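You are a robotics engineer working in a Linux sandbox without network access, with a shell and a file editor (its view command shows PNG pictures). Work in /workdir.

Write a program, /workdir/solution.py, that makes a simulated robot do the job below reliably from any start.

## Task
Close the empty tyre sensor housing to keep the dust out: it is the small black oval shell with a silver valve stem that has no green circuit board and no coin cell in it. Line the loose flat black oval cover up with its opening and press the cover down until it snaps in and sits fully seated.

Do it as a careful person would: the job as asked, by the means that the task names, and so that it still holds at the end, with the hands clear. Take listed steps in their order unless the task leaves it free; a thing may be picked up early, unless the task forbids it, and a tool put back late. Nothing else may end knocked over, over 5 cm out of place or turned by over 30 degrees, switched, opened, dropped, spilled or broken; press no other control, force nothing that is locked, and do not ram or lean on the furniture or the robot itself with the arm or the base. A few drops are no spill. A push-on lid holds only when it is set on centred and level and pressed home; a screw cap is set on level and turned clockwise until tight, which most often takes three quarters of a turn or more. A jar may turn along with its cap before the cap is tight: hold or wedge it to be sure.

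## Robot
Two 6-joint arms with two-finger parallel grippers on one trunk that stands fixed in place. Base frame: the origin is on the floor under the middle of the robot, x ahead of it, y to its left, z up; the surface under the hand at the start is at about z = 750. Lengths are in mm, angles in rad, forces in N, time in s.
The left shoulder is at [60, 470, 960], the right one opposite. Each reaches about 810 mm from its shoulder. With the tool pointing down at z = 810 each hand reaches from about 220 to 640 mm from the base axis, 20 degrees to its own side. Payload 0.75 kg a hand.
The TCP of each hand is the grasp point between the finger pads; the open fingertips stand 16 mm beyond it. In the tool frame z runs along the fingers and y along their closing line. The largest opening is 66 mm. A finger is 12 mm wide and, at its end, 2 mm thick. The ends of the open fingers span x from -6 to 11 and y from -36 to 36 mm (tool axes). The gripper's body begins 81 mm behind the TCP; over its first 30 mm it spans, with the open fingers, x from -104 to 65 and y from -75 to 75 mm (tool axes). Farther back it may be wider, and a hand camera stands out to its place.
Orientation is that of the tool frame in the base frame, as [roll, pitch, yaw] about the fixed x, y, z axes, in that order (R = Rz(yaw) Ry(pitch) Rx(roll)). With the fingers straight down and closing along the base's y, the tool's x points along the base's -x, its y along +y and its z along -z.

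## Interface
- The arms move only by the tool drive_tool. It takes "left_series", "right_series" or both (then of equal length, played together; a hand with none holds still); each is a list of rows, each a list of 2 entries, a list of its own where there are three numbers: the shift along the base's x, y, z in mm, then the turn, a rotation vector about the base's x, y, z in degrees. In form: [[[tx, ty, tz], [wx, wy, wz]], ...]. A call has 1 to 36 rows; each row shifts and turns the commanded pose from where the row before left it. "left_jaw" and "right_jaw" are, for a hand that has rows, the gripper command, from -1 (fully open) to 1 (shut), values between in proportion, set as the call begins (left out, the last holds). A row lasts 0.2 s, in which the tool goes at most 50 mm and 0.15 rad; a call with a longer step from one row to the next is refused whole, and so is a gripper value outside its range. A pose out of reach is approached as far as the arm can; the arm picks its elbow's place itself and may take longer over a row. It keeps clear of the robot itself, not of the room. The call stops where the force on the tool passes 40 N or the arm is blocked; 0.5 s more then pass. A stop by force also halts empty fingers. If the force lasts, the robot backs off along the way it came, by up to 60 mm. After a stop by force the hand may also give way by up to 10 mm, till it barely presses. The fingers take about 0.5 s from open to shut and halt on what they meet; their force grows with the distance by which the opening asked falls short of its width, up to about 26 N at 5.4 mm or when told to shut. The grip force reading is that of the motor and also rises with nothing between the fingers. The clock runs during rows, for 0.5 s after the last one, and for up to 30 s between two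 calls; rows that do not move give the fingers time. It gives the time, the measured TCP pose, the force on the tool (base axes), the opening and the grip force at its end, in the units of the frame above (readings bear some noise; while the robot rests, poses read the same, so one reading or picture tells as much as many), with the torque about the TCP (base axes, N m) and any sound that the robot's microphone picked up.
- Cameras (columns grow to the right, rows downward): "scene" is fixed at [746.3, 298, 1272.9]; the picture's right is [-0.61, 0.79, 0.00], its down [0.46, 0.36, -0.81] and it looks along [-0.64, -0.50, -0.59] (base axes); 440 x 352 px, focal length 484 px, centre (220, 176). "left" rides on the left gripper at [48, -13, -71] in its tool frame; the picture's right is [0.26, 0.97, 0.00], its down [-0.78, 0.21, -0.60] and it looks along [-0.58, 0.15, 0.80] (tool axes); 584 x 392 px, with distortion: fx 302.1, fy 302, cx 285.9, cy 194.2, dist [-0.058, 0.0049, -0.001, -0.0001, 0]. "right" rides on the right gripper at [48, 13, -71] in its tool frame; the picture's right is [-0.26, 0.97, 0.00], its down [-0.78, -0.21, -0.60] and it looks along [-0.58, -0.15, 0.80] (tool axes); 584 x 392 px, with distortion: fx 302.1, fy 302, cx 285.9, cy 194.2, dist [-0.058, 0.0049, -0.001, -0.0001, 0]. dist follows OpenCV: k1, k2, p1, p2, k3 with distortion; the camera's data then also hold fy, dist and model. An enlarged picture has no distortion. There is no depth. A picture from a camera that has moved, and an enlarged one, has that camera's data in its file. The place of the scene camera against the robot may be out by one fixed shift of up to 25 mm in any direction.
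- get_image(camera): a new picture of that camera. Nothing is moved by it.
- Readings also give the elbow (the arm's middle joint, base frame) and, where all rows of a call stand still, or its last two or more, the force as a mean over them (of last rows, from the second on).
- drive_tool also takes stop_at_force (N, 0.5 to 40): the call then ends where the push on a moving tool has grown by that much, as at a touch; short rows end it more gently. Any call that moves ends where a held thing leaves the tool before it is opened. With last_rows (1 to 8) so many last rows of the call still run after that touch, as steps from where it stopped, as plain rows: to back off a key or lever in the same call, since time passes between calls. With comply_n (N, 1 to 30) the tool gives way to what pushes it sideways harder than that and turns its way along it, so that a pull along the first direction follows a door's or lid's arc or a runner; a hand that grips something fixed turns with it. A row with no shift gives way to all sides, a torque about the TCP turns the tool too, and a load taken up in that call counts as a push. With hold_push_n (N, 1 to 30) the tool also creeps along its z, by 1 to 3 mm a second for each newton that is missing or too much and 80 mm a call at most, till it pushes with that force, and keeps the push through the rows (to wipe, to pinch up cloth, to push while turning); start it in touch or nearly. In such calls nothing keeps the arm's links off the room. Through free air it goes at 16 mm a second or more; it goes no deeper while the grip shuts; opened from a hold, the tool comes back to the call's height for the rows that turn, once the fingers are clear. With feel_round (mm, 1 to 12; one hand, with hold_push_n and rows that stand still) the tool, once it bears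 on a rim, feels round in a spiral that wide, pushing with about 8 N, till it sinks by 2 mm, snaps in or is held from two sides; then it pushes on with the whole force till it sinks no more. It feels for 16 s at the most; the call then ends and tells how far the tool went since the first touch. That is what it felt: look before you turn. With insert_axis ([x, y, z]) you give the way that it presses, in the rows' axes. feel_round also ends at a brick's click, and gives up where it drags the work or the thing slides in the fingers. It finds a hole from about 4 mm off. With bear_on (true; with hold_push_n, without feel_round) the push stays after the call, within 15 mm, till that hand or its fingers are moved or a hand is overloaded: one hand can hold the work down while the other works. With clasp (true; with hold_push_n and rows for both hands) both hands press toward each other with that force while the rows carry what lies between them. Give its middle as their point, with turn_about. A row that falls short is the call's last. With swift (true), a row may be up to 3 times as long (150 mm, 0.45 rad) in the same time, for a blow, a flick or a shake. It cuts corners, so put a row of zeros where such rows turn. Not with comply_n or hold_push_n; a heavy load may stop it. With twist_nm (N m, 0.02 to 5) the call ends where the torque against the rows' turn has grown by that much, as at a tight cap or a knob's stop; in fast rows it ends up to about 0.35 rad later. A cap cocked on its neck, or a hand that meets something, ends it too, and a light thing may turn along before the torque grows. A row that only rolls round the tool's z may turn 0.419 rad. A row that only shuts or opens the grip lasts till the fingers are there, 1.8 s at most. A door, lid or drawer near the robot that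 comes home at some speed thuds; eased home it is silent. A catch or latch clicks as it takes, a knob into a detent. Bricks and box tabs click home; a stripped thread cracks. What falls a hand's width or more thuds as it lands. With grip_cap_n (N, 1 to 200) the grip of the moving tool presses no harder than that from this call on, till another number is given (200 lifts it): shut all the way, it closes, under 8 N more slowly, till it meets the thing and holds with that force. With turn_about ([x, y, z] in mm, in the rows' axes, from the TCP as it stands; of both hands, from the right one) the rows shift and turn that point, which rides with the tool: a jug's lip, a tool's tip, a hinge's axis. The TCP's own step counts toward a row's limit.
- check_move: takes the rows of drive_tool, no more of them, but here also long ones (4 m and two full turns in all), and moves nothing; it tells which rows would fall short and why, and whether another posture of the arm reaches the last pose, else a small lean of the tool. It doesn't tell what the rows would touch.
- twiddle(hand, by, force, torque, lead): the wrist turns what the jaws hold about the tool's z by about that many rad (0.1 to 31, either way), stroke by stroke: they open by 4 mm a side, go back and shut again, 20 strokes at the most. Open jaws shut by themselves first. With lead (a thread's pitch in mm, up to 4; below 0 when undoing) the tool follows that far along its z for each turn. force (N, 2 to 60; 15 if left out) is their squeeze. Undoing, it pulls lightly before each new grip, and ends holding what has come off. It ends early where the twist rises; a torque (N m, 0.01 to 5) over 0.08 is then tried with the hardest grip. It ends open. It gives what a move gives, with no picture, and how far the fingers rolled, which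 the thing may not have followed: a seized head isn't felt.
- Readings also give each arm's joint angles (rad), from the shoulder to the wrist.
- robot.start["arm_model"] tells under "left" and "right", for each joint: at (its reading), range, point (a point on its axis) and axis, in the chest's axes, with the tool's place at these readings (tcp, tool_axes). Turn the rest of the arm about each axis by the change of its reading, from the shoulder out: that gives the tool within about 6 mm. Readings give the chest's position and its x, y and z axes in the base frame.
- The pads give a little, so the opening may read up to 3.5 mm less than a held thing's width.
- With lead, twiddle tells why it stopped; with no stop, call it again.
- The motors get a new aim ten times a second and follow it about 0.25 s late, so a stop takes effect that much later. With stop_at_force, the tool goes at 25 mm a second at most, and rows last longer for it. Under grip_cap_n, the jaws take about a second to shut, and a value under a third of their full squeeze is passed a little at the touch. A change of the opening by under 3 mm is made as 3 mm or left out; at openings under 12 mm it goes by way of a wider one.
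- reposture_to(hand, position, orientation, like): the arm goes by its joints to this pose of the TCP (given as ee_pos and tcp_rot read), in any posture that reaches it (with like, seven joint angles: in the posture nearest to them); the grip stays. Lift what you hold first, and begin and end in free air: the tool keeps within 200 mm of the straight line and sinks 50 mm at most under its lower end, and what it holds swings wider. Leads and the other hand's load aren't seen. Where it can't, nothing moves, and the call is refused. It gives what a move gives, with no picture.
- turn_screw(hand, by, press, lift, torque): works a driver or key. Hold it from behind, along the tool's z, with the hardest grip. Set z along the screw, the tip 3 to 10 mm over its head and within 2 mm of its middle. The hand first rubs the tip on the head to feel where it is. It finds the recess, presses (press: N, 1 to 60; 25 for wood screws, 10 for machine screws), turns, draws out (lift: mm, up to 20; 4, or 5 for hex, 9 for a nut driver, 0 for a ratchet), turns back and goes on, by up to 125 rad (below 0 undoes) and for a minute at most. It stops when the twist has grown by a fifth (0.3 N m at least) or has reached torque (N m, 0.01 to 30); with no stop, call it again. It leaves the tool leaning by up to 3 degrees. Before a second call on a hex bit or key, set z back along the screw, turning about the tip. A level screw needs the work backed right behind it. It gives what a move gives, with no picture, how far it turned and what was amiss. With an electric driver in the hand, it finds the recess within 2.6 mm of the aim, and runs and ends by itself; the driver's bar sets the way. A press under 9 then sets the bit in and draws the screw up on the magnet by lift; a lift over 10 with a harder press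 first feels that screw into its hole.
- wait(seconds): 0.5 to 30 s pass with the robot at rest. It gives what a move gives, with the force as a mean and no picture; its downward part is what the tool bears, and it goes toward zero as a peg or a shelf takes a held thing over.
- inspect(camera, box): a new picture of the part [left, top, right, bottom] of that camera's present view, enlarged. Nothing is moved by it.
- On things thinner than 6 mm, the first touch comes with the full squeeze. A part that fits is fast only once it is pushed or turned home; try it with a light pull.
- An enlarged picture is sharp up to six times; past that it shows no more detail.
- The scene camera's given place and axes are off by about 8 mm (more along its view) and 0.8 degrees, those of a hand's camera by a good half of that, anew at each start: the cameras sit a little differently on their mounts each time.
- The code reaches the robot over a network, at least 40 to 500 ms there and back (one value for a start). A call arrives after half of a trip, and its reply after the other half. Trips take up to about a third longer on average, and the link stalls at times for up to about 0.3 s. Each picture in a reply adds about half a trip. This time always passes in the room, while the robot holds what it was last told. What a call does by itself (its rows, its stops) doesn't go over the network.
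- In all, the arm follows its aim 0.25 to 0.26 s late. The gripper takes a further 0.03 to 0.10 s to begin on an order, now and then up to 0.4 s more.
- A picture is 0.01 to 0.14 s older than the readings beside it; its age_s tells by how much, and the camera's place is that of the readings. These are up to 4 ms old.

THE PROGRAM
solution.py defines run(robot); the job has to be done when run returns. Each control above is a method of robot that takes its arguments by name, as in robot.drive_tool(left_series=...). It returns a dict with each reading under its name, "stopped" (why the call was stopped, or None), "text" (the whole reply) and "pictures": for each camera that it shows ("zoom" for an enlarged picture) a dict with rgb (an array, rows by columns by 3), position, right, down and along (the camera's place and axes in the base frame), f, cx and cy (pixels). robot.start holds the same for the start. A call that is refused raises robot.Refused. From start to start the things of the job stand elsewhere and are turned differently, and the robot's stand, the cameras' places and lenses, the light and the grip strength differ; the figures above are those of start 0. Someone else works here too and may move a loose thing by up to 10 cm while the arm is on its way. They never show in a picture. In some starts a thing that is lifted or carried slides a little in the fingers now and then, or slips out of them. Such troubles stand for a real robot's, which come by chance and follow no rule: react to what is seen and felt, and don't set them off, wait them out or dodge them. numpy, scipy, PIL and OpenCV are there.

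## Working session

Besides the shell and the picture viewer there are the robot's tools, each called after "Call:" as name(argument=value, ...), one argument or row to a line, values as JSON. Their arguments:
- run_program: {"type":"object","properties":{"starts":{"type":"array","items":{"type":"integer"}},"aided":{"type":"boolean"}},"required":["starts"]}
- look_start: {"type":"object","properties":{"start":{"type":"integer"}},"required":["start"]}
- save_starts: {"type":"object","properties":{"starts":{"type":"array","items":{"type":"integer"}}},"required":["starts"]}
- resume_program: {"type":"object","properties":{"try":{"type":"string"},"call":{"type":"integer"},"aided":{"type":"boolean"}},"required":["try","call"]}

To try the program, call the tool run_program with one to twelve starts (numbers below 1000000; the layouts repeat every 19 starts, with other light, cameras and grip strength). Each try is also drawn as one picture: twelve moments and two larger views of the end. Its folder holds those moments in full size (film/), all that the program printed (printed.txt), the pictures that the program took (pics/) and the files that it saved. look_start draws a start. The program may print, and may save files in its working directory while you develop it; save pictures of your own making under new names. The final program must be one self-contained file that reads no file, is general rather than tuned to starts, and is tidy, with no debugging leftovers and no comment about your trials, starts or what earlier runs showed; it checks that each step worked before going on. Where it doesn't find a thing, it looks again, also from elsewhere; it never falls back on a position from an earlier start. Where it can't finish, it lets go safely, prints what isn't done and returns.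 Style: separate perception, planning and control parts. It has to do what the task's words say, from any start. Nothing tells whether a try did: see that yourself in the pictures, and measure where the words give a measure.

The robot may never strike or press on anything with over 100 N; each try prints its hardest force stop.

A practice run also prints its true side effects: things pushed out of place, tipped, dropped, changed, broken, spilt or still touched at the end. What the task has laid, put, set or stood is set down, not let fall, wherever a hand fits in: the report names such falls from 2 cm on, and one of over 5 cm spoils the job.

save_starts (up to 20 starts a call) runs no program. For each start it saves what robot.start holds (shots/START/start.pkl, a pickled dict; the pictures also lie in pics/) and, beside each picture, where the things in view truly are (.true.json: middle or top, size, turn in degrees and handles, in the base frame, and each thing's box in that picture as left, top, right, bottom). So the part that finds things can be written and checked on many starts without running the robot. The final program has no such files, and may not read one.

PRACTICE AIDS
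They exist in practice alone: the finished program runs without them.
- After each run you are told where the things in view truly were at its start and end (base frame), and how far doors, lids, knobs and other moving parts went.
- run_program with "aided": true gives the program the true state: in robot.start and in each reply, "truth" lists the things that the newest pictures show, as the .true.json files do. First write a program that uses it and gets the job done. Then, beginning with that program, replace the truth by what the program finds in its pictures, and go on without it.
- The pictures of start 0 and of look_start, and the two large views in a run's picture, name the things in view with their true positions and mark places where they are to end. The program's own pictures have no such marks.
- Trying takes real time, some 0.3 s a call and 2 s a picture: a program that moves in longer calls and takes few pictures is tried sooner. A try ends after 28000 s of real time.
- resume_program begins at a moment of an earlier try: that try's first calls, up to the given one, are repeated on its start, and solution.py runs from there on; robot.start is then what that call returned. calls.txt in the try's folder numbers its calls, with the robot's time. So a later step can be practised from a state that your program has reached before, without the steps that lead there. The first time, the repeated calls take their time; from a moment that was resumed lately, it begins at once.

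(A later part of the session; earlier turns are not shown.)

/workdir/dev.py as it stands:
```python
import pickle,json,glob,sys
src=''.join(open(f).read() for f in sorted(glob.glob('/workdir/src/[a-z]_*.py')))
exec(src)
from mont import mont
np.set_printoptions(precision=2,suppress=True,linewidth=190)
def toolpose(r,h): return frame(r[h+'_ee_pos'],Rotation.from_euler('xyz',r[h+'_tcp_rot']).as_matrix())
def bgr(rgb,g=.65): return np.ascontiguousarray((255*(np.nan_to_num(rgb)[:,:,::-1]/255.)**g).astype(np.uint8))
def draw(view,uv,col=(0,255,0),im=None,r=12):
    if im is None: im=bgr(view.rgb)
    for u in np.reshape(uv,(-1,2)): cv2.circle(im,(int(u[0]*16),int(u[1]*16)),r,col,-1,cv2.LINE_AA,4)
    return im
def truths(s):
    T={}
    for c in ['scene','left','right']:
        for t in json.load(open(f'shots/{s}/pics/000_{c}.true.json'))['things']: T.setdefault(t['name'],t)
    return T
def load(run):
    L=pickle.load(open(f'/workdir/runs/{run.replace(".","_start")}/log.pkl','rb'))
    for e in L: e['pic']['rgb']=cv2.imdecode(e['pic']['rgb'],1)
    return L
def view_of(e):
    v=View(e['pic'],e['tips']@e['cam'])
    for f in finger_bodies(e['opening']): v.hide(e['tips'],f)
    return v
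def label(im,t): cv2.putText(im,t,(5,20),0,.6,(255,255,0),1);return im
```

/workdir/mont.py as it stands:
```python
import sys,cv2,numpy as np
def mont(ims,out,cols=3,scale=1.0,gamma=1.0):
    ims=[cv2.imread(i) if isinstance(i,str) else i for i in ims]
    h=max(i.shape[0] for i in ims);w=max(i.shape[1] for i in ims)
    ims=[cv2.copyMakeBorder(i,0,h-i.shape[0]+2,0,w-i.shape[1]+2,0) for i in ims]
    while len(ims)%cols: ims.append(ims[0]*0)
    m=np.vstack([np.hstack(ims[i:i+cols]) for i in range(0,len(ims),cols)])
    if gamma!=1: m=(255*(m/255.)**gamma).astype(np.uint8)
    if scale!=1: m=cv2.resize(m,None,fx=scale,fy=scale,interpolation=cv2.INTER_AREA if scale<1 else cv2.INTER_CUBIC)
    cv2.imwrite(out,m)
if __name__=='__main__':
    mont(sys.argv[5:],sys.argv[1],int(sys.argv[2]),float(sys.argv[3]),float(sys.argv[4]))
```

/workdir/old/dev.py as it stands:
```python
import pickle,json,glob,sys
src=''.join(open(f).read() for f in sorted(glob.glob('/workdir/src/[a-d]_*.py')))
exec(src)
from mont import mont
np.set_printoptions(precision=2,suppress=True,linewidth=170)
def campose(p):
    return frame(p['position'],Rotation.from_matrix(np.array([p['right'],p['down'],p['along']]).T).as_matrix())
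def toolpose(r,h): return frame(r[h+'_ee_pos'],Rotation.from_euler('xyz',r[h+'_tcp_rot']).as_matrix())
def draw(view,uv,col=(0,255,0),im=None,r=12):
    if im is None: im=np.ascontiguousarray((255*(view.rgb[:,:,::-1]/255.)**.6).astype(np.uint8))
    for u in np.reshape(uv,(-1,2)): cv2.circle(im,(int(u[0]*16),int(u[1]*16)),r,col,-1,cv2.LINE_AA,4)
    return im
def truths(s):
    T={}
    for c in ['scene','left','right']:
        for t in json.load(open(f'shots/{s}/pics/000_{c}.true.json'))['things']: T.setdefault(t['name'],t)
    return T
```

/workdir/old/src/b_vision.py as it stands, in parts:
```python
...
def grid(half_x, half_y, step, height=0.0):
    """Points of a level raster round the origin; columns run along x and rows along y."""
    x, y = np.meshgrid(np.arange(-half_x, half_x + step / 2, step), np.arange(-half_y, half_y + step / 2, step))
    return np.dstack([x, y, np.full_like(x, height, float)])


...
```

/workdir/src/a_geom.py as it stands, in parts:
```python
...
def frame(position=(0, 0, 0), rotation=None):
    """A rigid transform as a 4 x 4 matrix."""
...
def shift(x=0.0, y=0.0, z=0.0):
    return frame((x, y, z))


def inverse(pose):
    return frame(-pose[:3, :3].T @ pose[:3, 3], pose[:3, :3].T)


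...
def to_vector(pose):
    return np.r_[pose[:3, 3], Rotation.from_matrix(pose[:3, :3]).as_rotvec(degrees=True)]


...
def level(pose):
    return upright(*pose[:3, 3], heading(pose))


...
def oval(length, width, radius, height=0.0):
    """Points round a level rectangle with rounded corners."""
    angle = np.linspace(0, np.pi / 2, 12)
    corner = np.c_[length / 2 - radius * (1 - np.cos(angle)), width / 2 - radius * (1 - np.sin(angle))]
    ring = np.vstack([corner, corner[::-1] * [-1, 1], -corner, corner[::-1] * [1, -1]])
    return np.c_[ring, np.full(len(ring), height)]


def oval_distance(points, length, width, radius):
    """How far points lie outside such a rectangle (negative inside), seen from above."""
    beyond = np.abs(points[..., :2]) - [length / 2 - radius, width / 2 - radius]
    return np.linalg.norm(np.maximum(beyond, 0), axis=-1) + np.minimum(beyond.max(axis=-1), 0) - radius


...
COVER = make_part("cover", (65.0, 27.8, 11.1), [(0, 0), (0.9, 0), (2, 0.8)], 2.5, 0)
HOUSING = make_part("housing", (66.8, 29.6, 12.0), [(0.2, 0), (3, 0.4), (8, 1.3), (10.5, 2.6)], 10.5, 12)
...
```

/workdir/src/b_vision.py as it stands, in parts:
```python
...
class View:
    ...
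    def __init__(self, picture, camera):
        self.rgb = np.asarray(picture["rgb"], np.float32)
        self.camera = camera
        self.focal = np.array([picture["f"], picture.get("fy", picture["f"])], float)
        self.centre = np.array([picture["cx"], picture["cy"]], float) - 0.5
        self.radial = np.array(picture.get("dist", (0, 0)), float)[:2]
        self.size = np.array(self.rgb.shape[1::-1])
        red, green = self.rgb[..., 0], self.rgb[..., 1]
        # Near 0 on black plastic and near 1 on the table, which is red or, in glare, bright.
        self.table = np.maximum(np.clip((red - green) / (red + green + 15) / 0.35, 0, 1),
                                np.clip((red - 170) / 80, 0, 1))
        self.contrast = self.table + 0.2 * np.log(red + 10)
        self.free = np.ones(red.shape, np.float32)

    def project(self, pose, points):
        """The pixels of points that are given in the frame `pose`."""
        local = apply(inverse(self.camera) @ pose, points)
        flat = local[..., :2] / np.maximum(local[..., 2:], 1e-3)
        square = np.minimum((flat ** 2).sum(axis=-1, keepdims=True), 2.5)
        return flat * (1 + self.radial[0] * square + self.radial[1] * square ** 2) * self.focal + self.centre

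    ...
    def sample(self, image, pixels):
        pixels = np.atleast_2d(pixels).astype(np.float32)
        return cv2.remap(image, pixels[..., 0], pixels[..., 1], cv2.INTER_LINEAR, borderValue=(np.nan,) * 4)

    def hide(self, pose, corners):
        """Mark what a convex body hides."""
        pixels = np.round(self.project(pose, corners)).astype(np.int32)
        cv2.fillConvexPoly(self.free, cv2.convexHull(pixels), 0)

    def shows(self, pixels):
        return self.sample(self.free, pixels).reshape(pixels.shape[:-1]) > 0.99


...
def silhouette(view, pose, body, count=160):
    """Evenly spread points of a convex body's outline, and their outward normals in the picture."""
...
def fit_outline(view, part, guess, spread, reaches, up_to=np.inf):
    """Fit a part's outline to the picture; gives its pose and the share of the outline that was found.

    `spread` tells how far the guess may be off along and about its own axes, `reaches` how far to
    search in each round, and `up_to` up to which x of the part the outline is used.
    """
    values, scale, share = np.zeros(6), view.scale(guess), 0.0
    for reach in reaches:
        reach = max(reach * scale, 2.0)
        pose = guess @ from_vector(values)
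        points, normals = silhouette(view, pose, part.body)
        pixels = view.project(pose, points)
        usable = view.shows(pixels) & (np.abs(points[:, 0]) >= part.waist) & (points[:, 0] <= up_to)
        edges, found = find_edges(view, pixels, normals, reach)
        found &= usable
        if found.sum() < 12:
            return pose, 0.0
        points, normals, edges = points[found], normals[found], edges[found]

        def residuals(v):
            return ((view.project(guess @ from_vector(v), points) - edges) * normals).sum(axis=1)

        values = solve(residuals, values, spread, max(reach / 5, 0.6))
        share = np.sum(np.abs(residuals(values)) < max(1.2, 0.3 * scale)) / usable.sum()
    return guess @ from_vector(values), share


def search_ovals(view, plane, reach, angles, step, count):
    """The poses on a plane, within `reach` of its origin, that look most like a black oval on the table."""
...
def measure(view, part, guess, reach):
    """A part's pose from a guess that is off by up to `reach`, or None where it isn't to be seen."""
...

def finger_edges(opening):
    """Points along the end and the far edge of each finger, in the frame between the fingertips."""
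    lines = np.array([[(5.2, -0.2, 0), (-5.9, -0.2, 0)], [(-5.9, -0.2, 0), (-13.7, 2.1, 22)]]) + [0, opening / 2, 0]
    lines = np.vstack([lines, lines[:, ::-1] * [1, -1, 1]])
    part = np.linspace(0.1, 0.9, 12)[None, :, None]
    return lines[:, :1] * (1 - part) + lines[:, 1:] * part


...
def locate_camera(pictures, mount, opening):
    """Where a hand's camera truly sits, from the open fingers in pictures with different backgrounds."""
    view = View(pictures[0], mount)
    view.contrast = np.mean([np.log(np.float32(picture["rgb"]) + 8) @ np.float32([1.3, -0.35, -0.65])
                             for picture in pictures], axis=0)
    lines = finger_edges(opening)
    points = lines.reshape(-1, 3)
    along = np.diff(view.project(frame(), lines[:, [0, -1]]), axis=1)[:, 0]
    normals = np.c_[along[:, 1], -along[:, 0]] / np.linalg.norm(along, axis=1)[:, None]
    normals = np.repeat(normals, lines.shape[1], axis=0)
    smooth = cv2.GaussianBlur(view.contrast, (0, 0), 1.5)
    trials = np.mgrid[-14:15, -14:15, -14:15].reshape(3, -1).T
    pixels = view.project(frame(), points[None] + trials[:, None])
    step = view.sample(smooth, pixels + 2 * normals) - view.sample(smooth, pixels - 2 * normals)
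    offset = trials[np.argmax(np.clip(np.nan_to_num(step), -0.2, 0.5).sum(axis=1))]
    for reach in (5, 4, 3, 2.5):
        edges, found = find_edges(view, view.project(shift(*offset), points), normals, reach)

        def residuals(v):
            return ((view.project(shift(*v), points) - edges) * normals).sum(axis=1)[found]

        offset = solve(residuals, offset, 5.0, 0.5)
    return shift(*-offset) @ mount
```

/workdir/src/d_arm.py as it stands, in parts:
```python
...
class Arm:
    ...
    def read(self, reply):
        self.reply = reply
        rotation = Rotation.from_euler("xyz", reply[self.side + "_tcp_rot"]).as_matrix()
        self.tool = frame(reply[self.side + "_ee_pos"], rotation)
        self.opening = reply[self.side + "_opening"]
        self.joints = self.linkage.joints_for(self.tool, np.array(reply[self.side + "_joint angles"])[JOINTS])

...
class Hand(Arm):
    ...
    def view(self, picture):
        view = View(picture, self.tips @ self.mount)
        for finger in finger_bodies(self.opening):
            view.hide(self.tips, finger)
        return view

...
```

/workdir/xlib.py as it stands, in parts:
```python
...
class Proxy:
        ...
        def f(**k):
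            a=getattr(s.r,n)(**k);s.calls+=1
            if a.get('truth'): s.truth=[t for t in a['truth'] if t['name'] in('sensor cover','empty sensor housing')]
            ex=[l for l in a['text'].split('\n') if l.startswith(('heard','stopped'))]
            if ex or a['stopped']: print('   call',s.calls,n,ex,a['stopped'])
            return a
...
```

View /workdir/v/a.png

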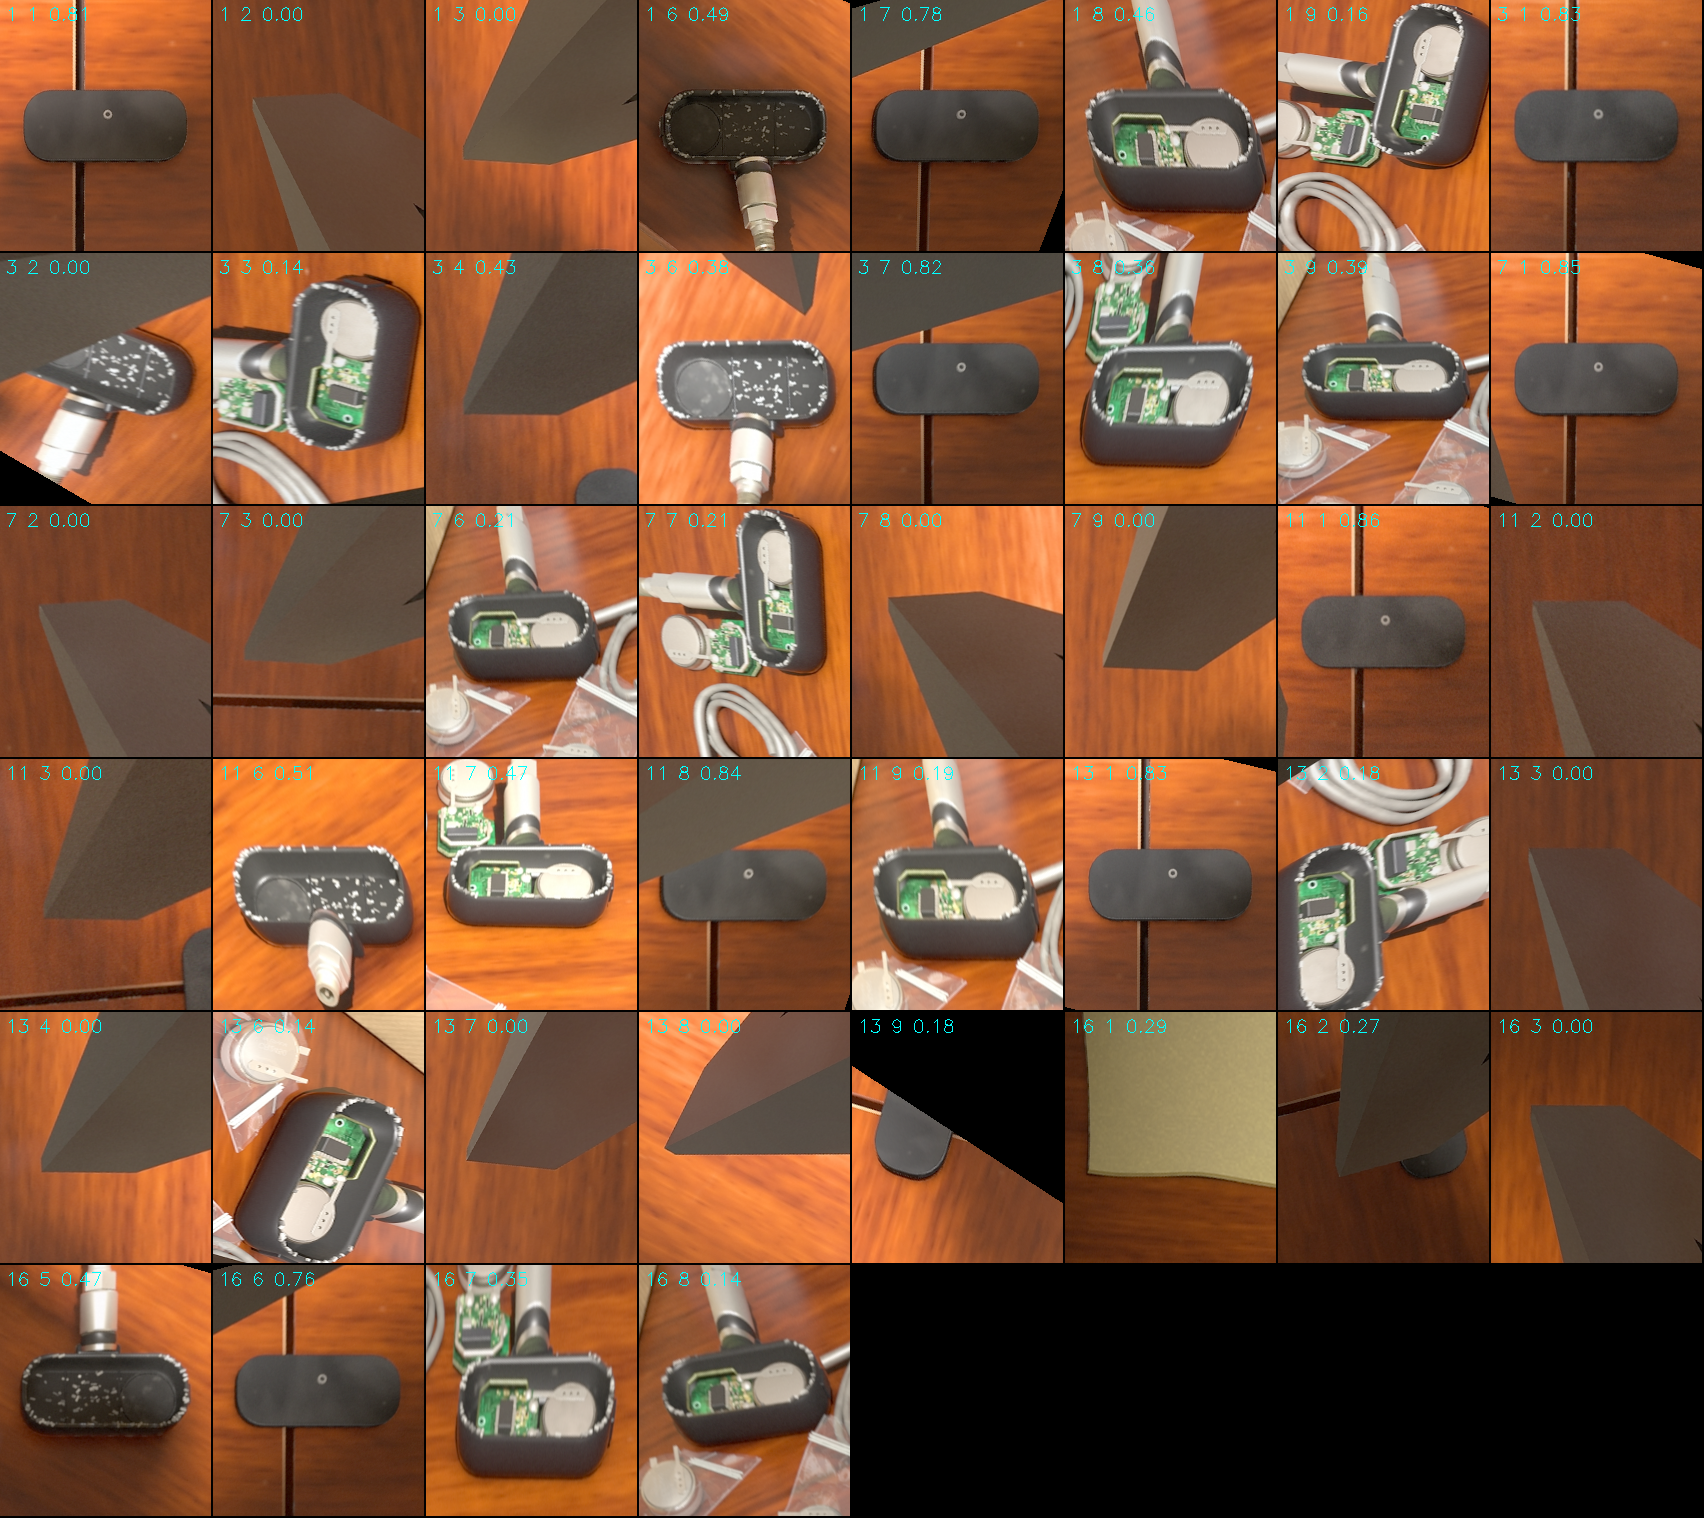

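```bash
cd /workdir && cat > t2.py <<'E'
from dev import *
o=[]
for s,i in ((1,6),(3,6),(11,6),(16,5),(11,7),(3,9)):
    e=load(f'021.{s}')[i];v=view_of(e)
    p=search_ovals(v,e['guess']@shift(z=4),(6,6),range(-15,16,3),1.,1)[0]
    p,q=fit_outline(v,HOUSING,p,np.array([3,3,15,3,3,3]),(4,3,1.5,.7,.5));print(s,q,to_vector(p),to_vector(inverse(level(p))@p))
    c=v.project(p,[0,0,-4]).astype(int);k=3
    im=bgr(v.rgb);im=cv2.resize(im,None,fx=k,fy=k,interpolation=cv2.INTER_CUBIC)
    draw(v,(v.project(p,silhouette(v,p,HOUSING.body,70)[0])+.5)*k-.5,im=im,r=20);draw(v,(v.project(p,oval(*HOUSING.outline))+.5)*k-.5,im=im,col=(255,255,0),r=16)
    o.append(im[max(0,(c[1]-135)*k):(c[1]+135)*k,max(0,(c[0]-135)*k):(c[0]+135)*k])
mont(o,'v/a.png',3,.7)
E
python3 t2.py
```

```text
1 0.5258620689655172 [ 296.74 -125.48  756.39    1.18   -0.6    51.56] [ 0.    0.    0.    0.77 -1.02  0.01]
3 0.4444444444444444 [ 371.2  -106.51  746.09   10.53    5.54  145.34] [ 0.    0.    0.    6.33 -6.32  0.35]
11 0.4396551724137931 [520.98 -87.25 751.96   7.4    5.51 127.82] [ 0.   0.   0.   6.6 -3.4  0.2]
16 0.5 [ 341.17 -150.59  752.71   -0.57    0.95   58.19] [ 0.    0.    0.   -0.03  1.06  0.  ]
11 0.336283185840708 [650.59 -19.9  761.22   2.73  13.24  86.08] [ 0.    0.    0.   10.07  7.01 -0.62]
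3 0.23931623931623933 [ 676.69 -198.74  758.26    9.75   -8.17  109.39] [  0.     0.     0.    -0.93 -10.83  -0.09]
```

View /workdir/v/a.png

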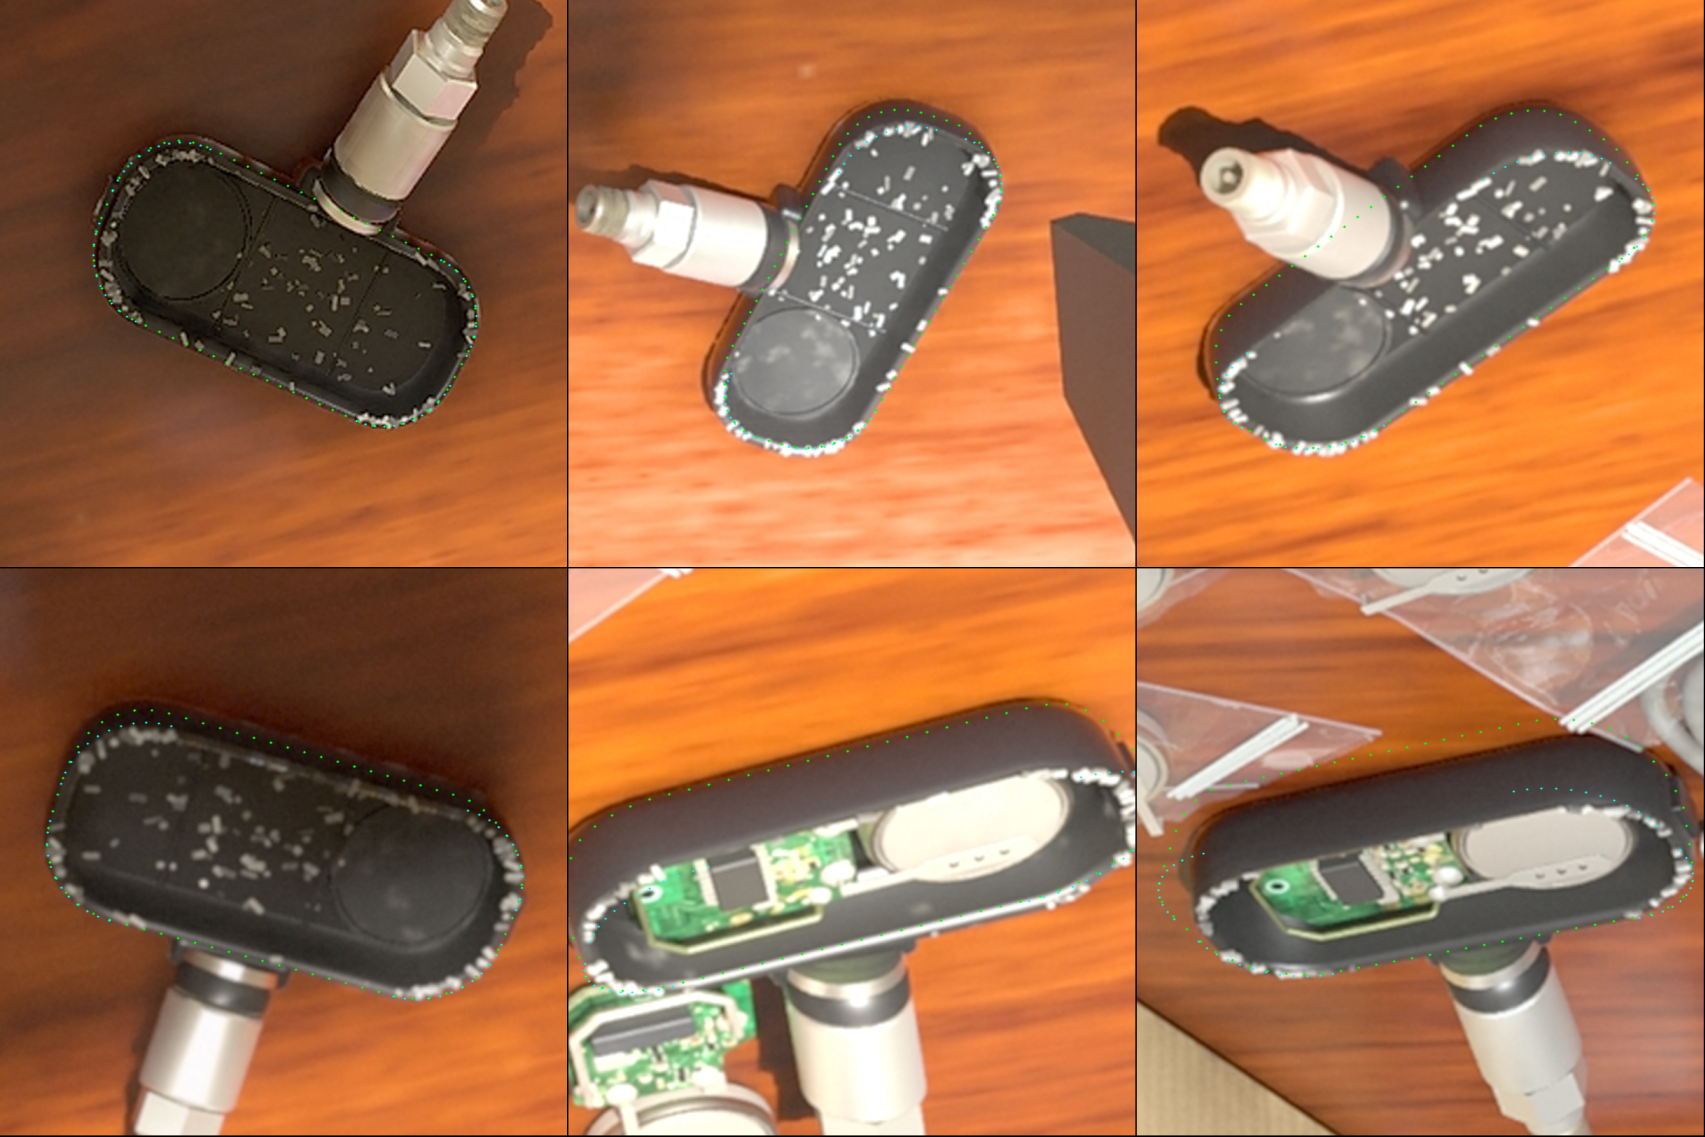

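```bash
cd /workdir && wc -l old/sfm*.py old/calh.py && cat old/sfm3.py old/calh.py | cut -c1-220; python3 -c "
from dev import *
for s in (0,1,2,5,9): print(truths(s)['empty sensor housing'])"
```

```text
  67 old/sfm.py
  26 old/sfm2.py
  30 old/sfm3.py
  35 old/calh.py
 158 total
import pickle,numpy as np,cv2
from mont import mont
from scipy.spatial.transform import Rotation as Rot
np.set_printoptions(precision=2,suppress=True,linewidth=150)
Z,R,t,X=pickle.load(open('sfm2.pkl','rb'))
A=Rot.from_euler('z',5.6,degrees=True).as_matrix().T;c=np.array([0,-9.8,0])
X=(X-c)@A.T;R=R@A.T;t=(t-c)@A.T
pickle.dump((Z,R,t,X),open('sfm3.pkl','wb'))
S=12
def samp(i,P,img=None):
    p=Z[i];d=(P-t[i])@R[i].T;uv=(d[...,:2]/d[...,2:]*p['f']+[p['cx'],p['cy']]).astype(np.float32)
    return cv2.remap(p['rgb'] if img is None else img,uv[...,0],uv[...,1],cv2.INTER_LINEAR)
def grid(W,H):
    return (np.stack(np.meshgrid(np.arange(W*S),np.arange(H*S)),-1)-[W*S/2,H*S/2])/S*[1,-1]
def dots(m):
    for x in range(-40,41,5):
        for y in range(-20,21,5): cv2.circle(m,(m.shape[1]//2+x*S,m.shape[0]//2-y*S),1,(0,255,0),-1)
    return m
g=grid(80,40);out=[]
m=np.median([samp(i,np.dstack([g,g[...,0]*0+8.4]))[:,:,::-1] for i in range(10)],0)
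out.append(dots((255*np.clip(m/140.,0,1)**.7).astype(np.uint8)))
bg=[]
for p in Z:
    f=cv2.GaussianBlur(p['rgb'].astype(np.float32),(0,0),.7)
    bg.append((((f[...,0]-f[...,1])/(f[...,0]+5))>.3).astype(np.float32))
def hull(P): return dots(cv2.cvtColor((255-np.clip(sum(samp(i,P,bg[i]) for i in range(10))*90,0,255)).astype(np.uint8),cv2.COLOR_GRAY2BGR))
for z in [8,4,0]: out.append(hull(np.dstack([g,g[...,0]*0+z])))
out.append(hull(np.dstack([g[...,0],g[...,0]*0,g[...,1]])))
out.append(hull(np.dstack([g[...,0]*0+14,g[...,0],g[...,1]])))
mont(out,'v/a.png',2)
import pickle
from vis0 import *
from mont import mont
from scipy.optimize import least_squares
np.set_printoptions(precision=2,suppress=True,linewidth=170)
Z,Rs,ts,X=pickle.load(open('sfm3.pkl','rb'));F=[feat(p['rgb']) for p in Z]
zs=[8.1,7.3,5,2.5,0,-1.5,-2.5]
s0=np.array([69,30.2,12,0,-.4,1.2, .3,0.2,.5,1,1.5,2.5, 8.1,-2.5,12])
def model(s):
    ins=[s[6],0,*s[7:12]];z=list(zs);z[0]=s[12];z[-1]=s[13]
    V=np.vstack([section(s[0]-2*i,s[1]-2*i,s[2]-i,h,s[14]-i) for i,h in zip(ins,z)])
    return V@Rot.from_euler('z',s[5],degrees=True).as_matrix().T+[s[3],s[4],0]
s=s0.copy()
for it,rng in enumerate([10,8,6,4,3,3,3,3]):
    ob=[];V=model(s)
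    for i,p in enumerate(Z):
        R=Rs[i];t=-R@ts[i];a,b,f,n=sil(p,V,R,t);P=V[a]*(1-f)+V[b]*f;uv=proj(p,P@R.T+t);d,w=edges(F[i],uv,n,rng)
        k=(w>0)&~((P[:,1]>0)&(np.abs(P[:,0]-2)<14))&~((P[:,0]<0)&(np.abs(P[:,1])<7)&(P[:,2]<7))
        ob.append((a[k],b[k],f[k],n[k],(uv+d[:,None]*n)[k]))
    def res(s):
        V=model(s);o=[]
        for i,(a,b,f,n,e) in enumerate(ob):
            R=Rs[i];t=-R@ts[i];o.append(((proj(Z[i],(V[a]*(1-f)+V[b]*f)@R.T+t)-e)*n).sum(1))
        return np.r_[np.concatenate(o),(s-s0)*.3]
    s=least_squares(res,s,loss='cauchy',f_scale=rng/6,max_nfev=12).x
print(s,np.median(np.abs(res(s))));out=[];V=model(s)
for i,p in enumerate(Z):
    a,b,f,n,e=ob[i];R=Rs[i];t=-R@ts[i];uv=proj(p,(V[a]*(1-f)+V[b]*f)@R.T+t)
    im=draw(p,uv+(e-uv)*5)
    ax=np.array([0,np.cos(np.radians(20)),np.sin(np.radians(20))])
    im=draw(p,proj(p,(np.array([2,16,6.5])+np.arange(0,42,5)[:,None]*ax)@R.T+t),(0,0,255),im)
    out.append(im)
mont(out[:9],'v/a.png',3,.9)
print(X[(X[:,1]>17)])
pickle.dump(s,open('hs.pkl','wb'))
{'name': 'empty sensor housing', 'centre': [390.0, -135.0, 763.0], 'size': [68.0, 69.0, 26.0], 'yaw': 67.0, 'tilt': 0, 'foot_top_z': [750.0, 776.0], 'box': [114, 231, 162, 268]}
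{'name': 'empty sensor housing', 'centre': [283.0, -98.0, 763.0], 'size': [68.0, 69.0, 26.0], 'yaw': 52.0, 'tilt': 0, 'foot_top_z': [750.0, 776.0], 'box': [254, 273, 301, 314]}
{'name': 'empty sensor housing', 'centre': [418.0, -16.0, 763.0], 'size': [68.0, 69.0, 26.0], 'yaw': -87.0, 'tilt': 0, 'foot_top_z': [750.0, 776.0], 'box': [208, 204, 245, 242]}
{'name': 'empty sensor housing', 'centre': [326.0, 21.0, 763.0], 'size': [68.0, 69.0, 26.0], 'yaw': 22.0, 'tilt': 0, 'foot_top_z': [750.0, 776.0], 'box': [181, 232, 214, 256]}
{'name': 'empty sensor housing', 'centre': [376.0, -121.0, 763.0], 'size': [68.0, 69.0, 26.0], 'yaw': -171.0, 'tilt': 0, 'foot_top_z': [750.0, 776.0], 'box': [84, 218, 129, 257]}
```

```bash
cd /workdir && python3 - <<'E'
s=open('src/b_vision.py').read()
s=s.replace('''        # Near 0 on black plastic and near 1 on the table, which is red or, in glare, bright.
        self.table = np.maximum(np.clip((red - green) / (red + green + 15) / 0.35, 0, 1),
                                np.clip((red - 170) / 80, 0, 1))
        self.contrast = self.table + 0.2 * np.log(red + 10)
''','''        broad = cv2.morphologyEx(red, cv2.MORPH_OPEN, cv2.getStructuringElement(cv2.MORPH_ELLIPSE, (15, 15)))
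        # Near 0 on black plastic and near 1 on the table, which is red or, in glare, bright over a broad patch.
        self.table = np.maximum(np.clip((red - green) / (red + green + 15) / 0.35, 0, 1),
                                np.clip((broad - 170) / 80, 0, 1))
        self.contrast = self.table + 0.2 * np.log(broad + 10)
''')
s=s.replace("usable = view.shows(pixels) & (np.abs","usable = view.shows(pixels + 4 * normals) & (np.abs")
s=s.replace('''    trials = np.mgrid[-14:15, -14:15, -14:15].reshape(3, -1).T
    pixels = view.project(frame(), points[None] + trials[:, None])
    step = view.sample(smooth, pixels + 2 * normals) - view.sample(smooth, pixels - 2 * normals)
    offset = trials[np.argmax(np.clip(np.nan_to_num(step), -0.2, 0.5).sum(axis=1))]
''','''    trials = np.mgrid[-18:19, -18:19, -18:19].reshape(3, -1).T
    pixels = view.project(frame(), points[:, None] + trials[None]).reshape(len(points), 37, -1, 2)
    step = [view.sample(smooth, line + 2 * normal) - view.sample(smooth, line - 2 * normal)
            for line, normal in zip(pixels, normals)]
    offset = trials[np.argmax(np.clip(np.nan_to_num(step), -0.2, 0.5).sum(axis=0))]
''')
s=s.replace('''def finger_edges(opening):''','''def looks(view, pose):
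    """What an oval's top shows: the shares of specks, of green and of broad bright metal, and a stem's contrast."""
    inside = np.nan_to_num(view.sample(view.rgb, view.project(pose, grid(26, 9, 0.25))))
    red, green, blue = cv2.split(cv2.GaussianBlur(inside, (0, 0), 1))
    light = np.log(green + 10)
    specks = np.mean(cv2.morphologyEx(light, cv2.MORPH_TOPHAT, np.ones((9, 9))) > 0.25)
    board = np.mean(green > 1.15 * np.maximum(red, blue) + 5)
    metal = np.mean(cv2.erode(light, np.ones((21, 21))) > np.percentile(light, 10) + 0.7)
    stem = 0.0
    for side in (1, -1):
        strips = [view.project(pose, grid(3, 6, 0.5) + [x, 27 * side, 3]) for x in (-22, 0, 22)]
        before, middle, after = (np.nan_to_num(view.sample(view.rgb, strip)).mean(axis=(0, 1)) + 5 for strip in strips)
        stem = max(stem, min(np.log(beside[0] / beside[2] * middle[2] / middle[0]) for beside in (before, after)))
    return specks, board, metal, stem


class RimPattern:
    """The specks on that end of the housing's rim which stays in sight beside the held cover."""

    STEP = 0.1

    def __init__(self, view, housing):
        self.image = self.detail(view, housing, 0)

    def places(self, margin):
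        return grid(8 + margin, 16 + margin, self.STEP) + [27, 0, 0]

    def detail(self, view, housing, margin):
        pixels = view.project(housing, self.places(margin))
        light = np.log(np.nan_to_num(view.sample(view.rgb, pixels))[..., 1] + 10)
        return cv2.GaussianBlur(light, (0, 0), 1.2) - cv2.GaussianBlur(light, (0, 0), 7)

    def follow(self, view, housing, reach):
        """The housing's pose, shifted by up to `reach` to where the pattern is, and how well that matches."""
        places = self.places(0)
        band = (np.abs(oval_distance(places, *HOUSING.outline) + 1.2) < 1.5) & view.shows(view.project(housing, places))
        if band.sum() < 15 / self.STEP ** 2:
            return housing, 0.0
        scores = np.nan_to_num(cv2.matchTemplate(self.detail(view, housing, reach), self.image,
                                                 cv2.TM_CCOEFF_NORMED, mask=band.astype(np.uint8)), posinf=0)
        row, column = np.unravel_index(scores.argmax(), scores.shape)
        return housing @ shift(column * self.STEP - reach, row * self.STEP - reach), scores[row, column]


def finger_edges(opening):''')
open('src/b_vision.py','w').write(s)
E
cat > t3.py <<'E'
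from dev import *
for s in (1,3,7,11,13,16):
    L=load(f'021.{s}')
    for i,e in enumerate(L):
        if 'guess' not in e: continue
        v=view_of(e);fits=[]
        for part in (COVER,HOUSING):
            g=e['guess']@shift(z=part.height-6)
            for pose in search_ovals(v,g,(6,6),range(-15,16,3),1.,1):
                p,q=fit_outline(v,part,pose,np.array([3,3,8,3,3,3]),(3,1.5,.7,.5));fits.append((q,p,part.name))
        if not fits: continue
        q,p,n=max(fits,key=lambda f:f[0])
        if q>.2:print(s,i,[(round(float(f[0]),2)) for f in fits],np.array(looks(v,p))*[100,100,100,1])
for run in ('018','011','016','017'):
  L=pickle.load(open(f'runs/{run}_start10/log.pkl','rb'));print(run)
  k=[i for i,e in enumerate(L) if 'fit' in e]
  if not k: continue
  e=L[k[-1]];v=view_of(e);H=measure(v,HOUSING,e['fit'],4);print(to_vector(inverse(e['fit'])@H),np.array(looks(v,H))*[100,100,100,1]);P=RimPattern(v,H)
  for i,e in enumerate(L):
    if e['tag']=='held': v=view_of(e);c,q=fit_outline(v,COVER,e['tips']@shift(-20.5,0,2.5),np.array([2,2,1,2,2,3]),(2,1,.5));G=inverse(e['tips'])@c;print(q,to_vector(G))
    if e['tag'] in('20','10','7','4','relaxed'):
        v=view_of(e);v.hide(e['tips']@G,oval(66,28.8,11.6,-1)); v.hide(e['tips']@G,oval(66,28.8,11.6,0))
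        h,q=P.follow(v,H,3);print(e['tag'],q,to_vector(inverse(H)@h)[:2],to_vector(inverse(h)@e['tips']@G))
    if e['tag']=='after':
        v=view_of(e);h=measure(v,HOUSING,H,15)
        if h is not None:print('after',np.array(looks(v,h))*[100,100,100,1])
E
python3 t3.py
```

```text
1 1 [0.81, 0.44] [1.21 0.   0.   0.  ]
1 3 [0.36, 0.0] [0.06 0.   0.   0.02]
1 6 [0.59, 0.34] [9.03 0.   0.   0.51]
1 7 [0.76, 0.35] [1.3 0.  0.  0. ]
1 8 [0.23, 0.4] [ 8.68 12.05 13.78  1.4 ]
3 1 [0.81, 0.4] [1.24 0.   0.   0.  ]
3 4 [0.36, 0.0] [0.23 0.   0.   0.03]
3 6 [0.57, 0.44] [13.75  0.    0.    1.58]
3 7 [0.83, 0.23] [1.3 0.  0.  0. ]
3 8 [0.26, 0.36] [ 7.9  15.02 12.59  0.05]
3 9 [0.42, 0.2] [10.75 12.32 14.54  0.79]
7 1 [0.85, 0.45] [1.24 0.   0.   0.  ]
7 6 [0.29, 0.2] [10.57  9.24 13.22  0.86]
11 1 [0.85, 0.46] [1.23 0.   0.   0.  ]
11 3 [0.31, 0.0] [0.   0.   0.   0.04]
11 6 [0.36, 0.46] [12.12  0.    0.    1.21]
11 7 [0.28, 0.3] [ 6.39 13.44 13.82  0.06]
11 8 [0.8, 0.4] [1.23 0.   0.   0.01]
11 9 [0.2, 0.35] [ 5.89 10.78 13.82  1.07]
13 1 [0.81, 0.43] [1.25 0.   0.   0.  ]
13 4 [0.41, 0.0] [0.   0.   0.   0.16]
16 1 [0.24, 0.0] [0. 0. 0. 0.]
16 2 [0.19, 0.27] [0.   0.   0.   0.06]
16 5 [0.43, 0.41] [11.19  0.    0.    1.4 ]
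16 6 [0.75, 0.32] [1.23 0.   0.   0.  ]
16 7 [0.23, 0.2] [ 8.66 13.77 16.65  0.07]
018
[-0.27  0.09 -0.4  -1.59  0.06 -0.13] [ 3.02  0.   10.87  0.49]
0.7386363636363636 [-20.65  -0.14   3.88  -0.31  -0.77   0.57]
20 0.8576904 [-0.4 -0.2] [-0.56  0.24 25.83  1.75 -2.12 -0.02]
10 0.7378181 [0. 0.] [ 0.05 -0.69 13.29  1.41 -2.23 -0.02]
7 0.7361318 [0.2 0.3] [ 0.12 -0.75  8.73  1.62 -2.51  0.34]
4 0.6963577 [-0.3 -0.6] [ 0.99  0.73  6.    1.8  -2.74  0.29]
relaxed 0.6895772 [-0.4 -0.6] [ 0.9   0.61  6.09  1.8  -2.74  0.29]
after [0.77 0.   0.   0.73]
011
[-0.38  0.04 -0.05 -0.32 -0.64  0.07] [ 3.24  0.   47.23  0.48]
0.8152173913043478 [-18.48  -0.03   2.24  -0.4    0.56   0.11]
20 0.8251827 [0. 0.] [-0.8   1.   22.72 -1.83 -2.06 -0.11]
10 0.75612044 [0.3 0.2] [-0.68  0.06 12.17 -1.49 -2.35 -0.1 ]
4 0.6590841 [-0.2  0.8] [ 1.1  -0.55  4.59 -1.51 -2.46  0.19]
after [0.73 0.   0.   0.65]
016
017Traceback (most recent call last):
  File "/workdir/t3.py", line 18, in <module>
    e=L[k[-1]];v=view_of(e);H=measure(v,HOUSING,e['fit'],4);print(to_vector(inverse(e['fit'])@H),np.array(looks(v,H))*[100,100,100,1]);P=RimPattern(v,H)
                                                                            ~~~~~~~~~~~~~~~~~^~
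ValueError: matmul: Input operand 1 does not have enough dimensions (has 0, gufunc core with signature (n?,k),(k,m?)->(n?,m?) requires 1)
```

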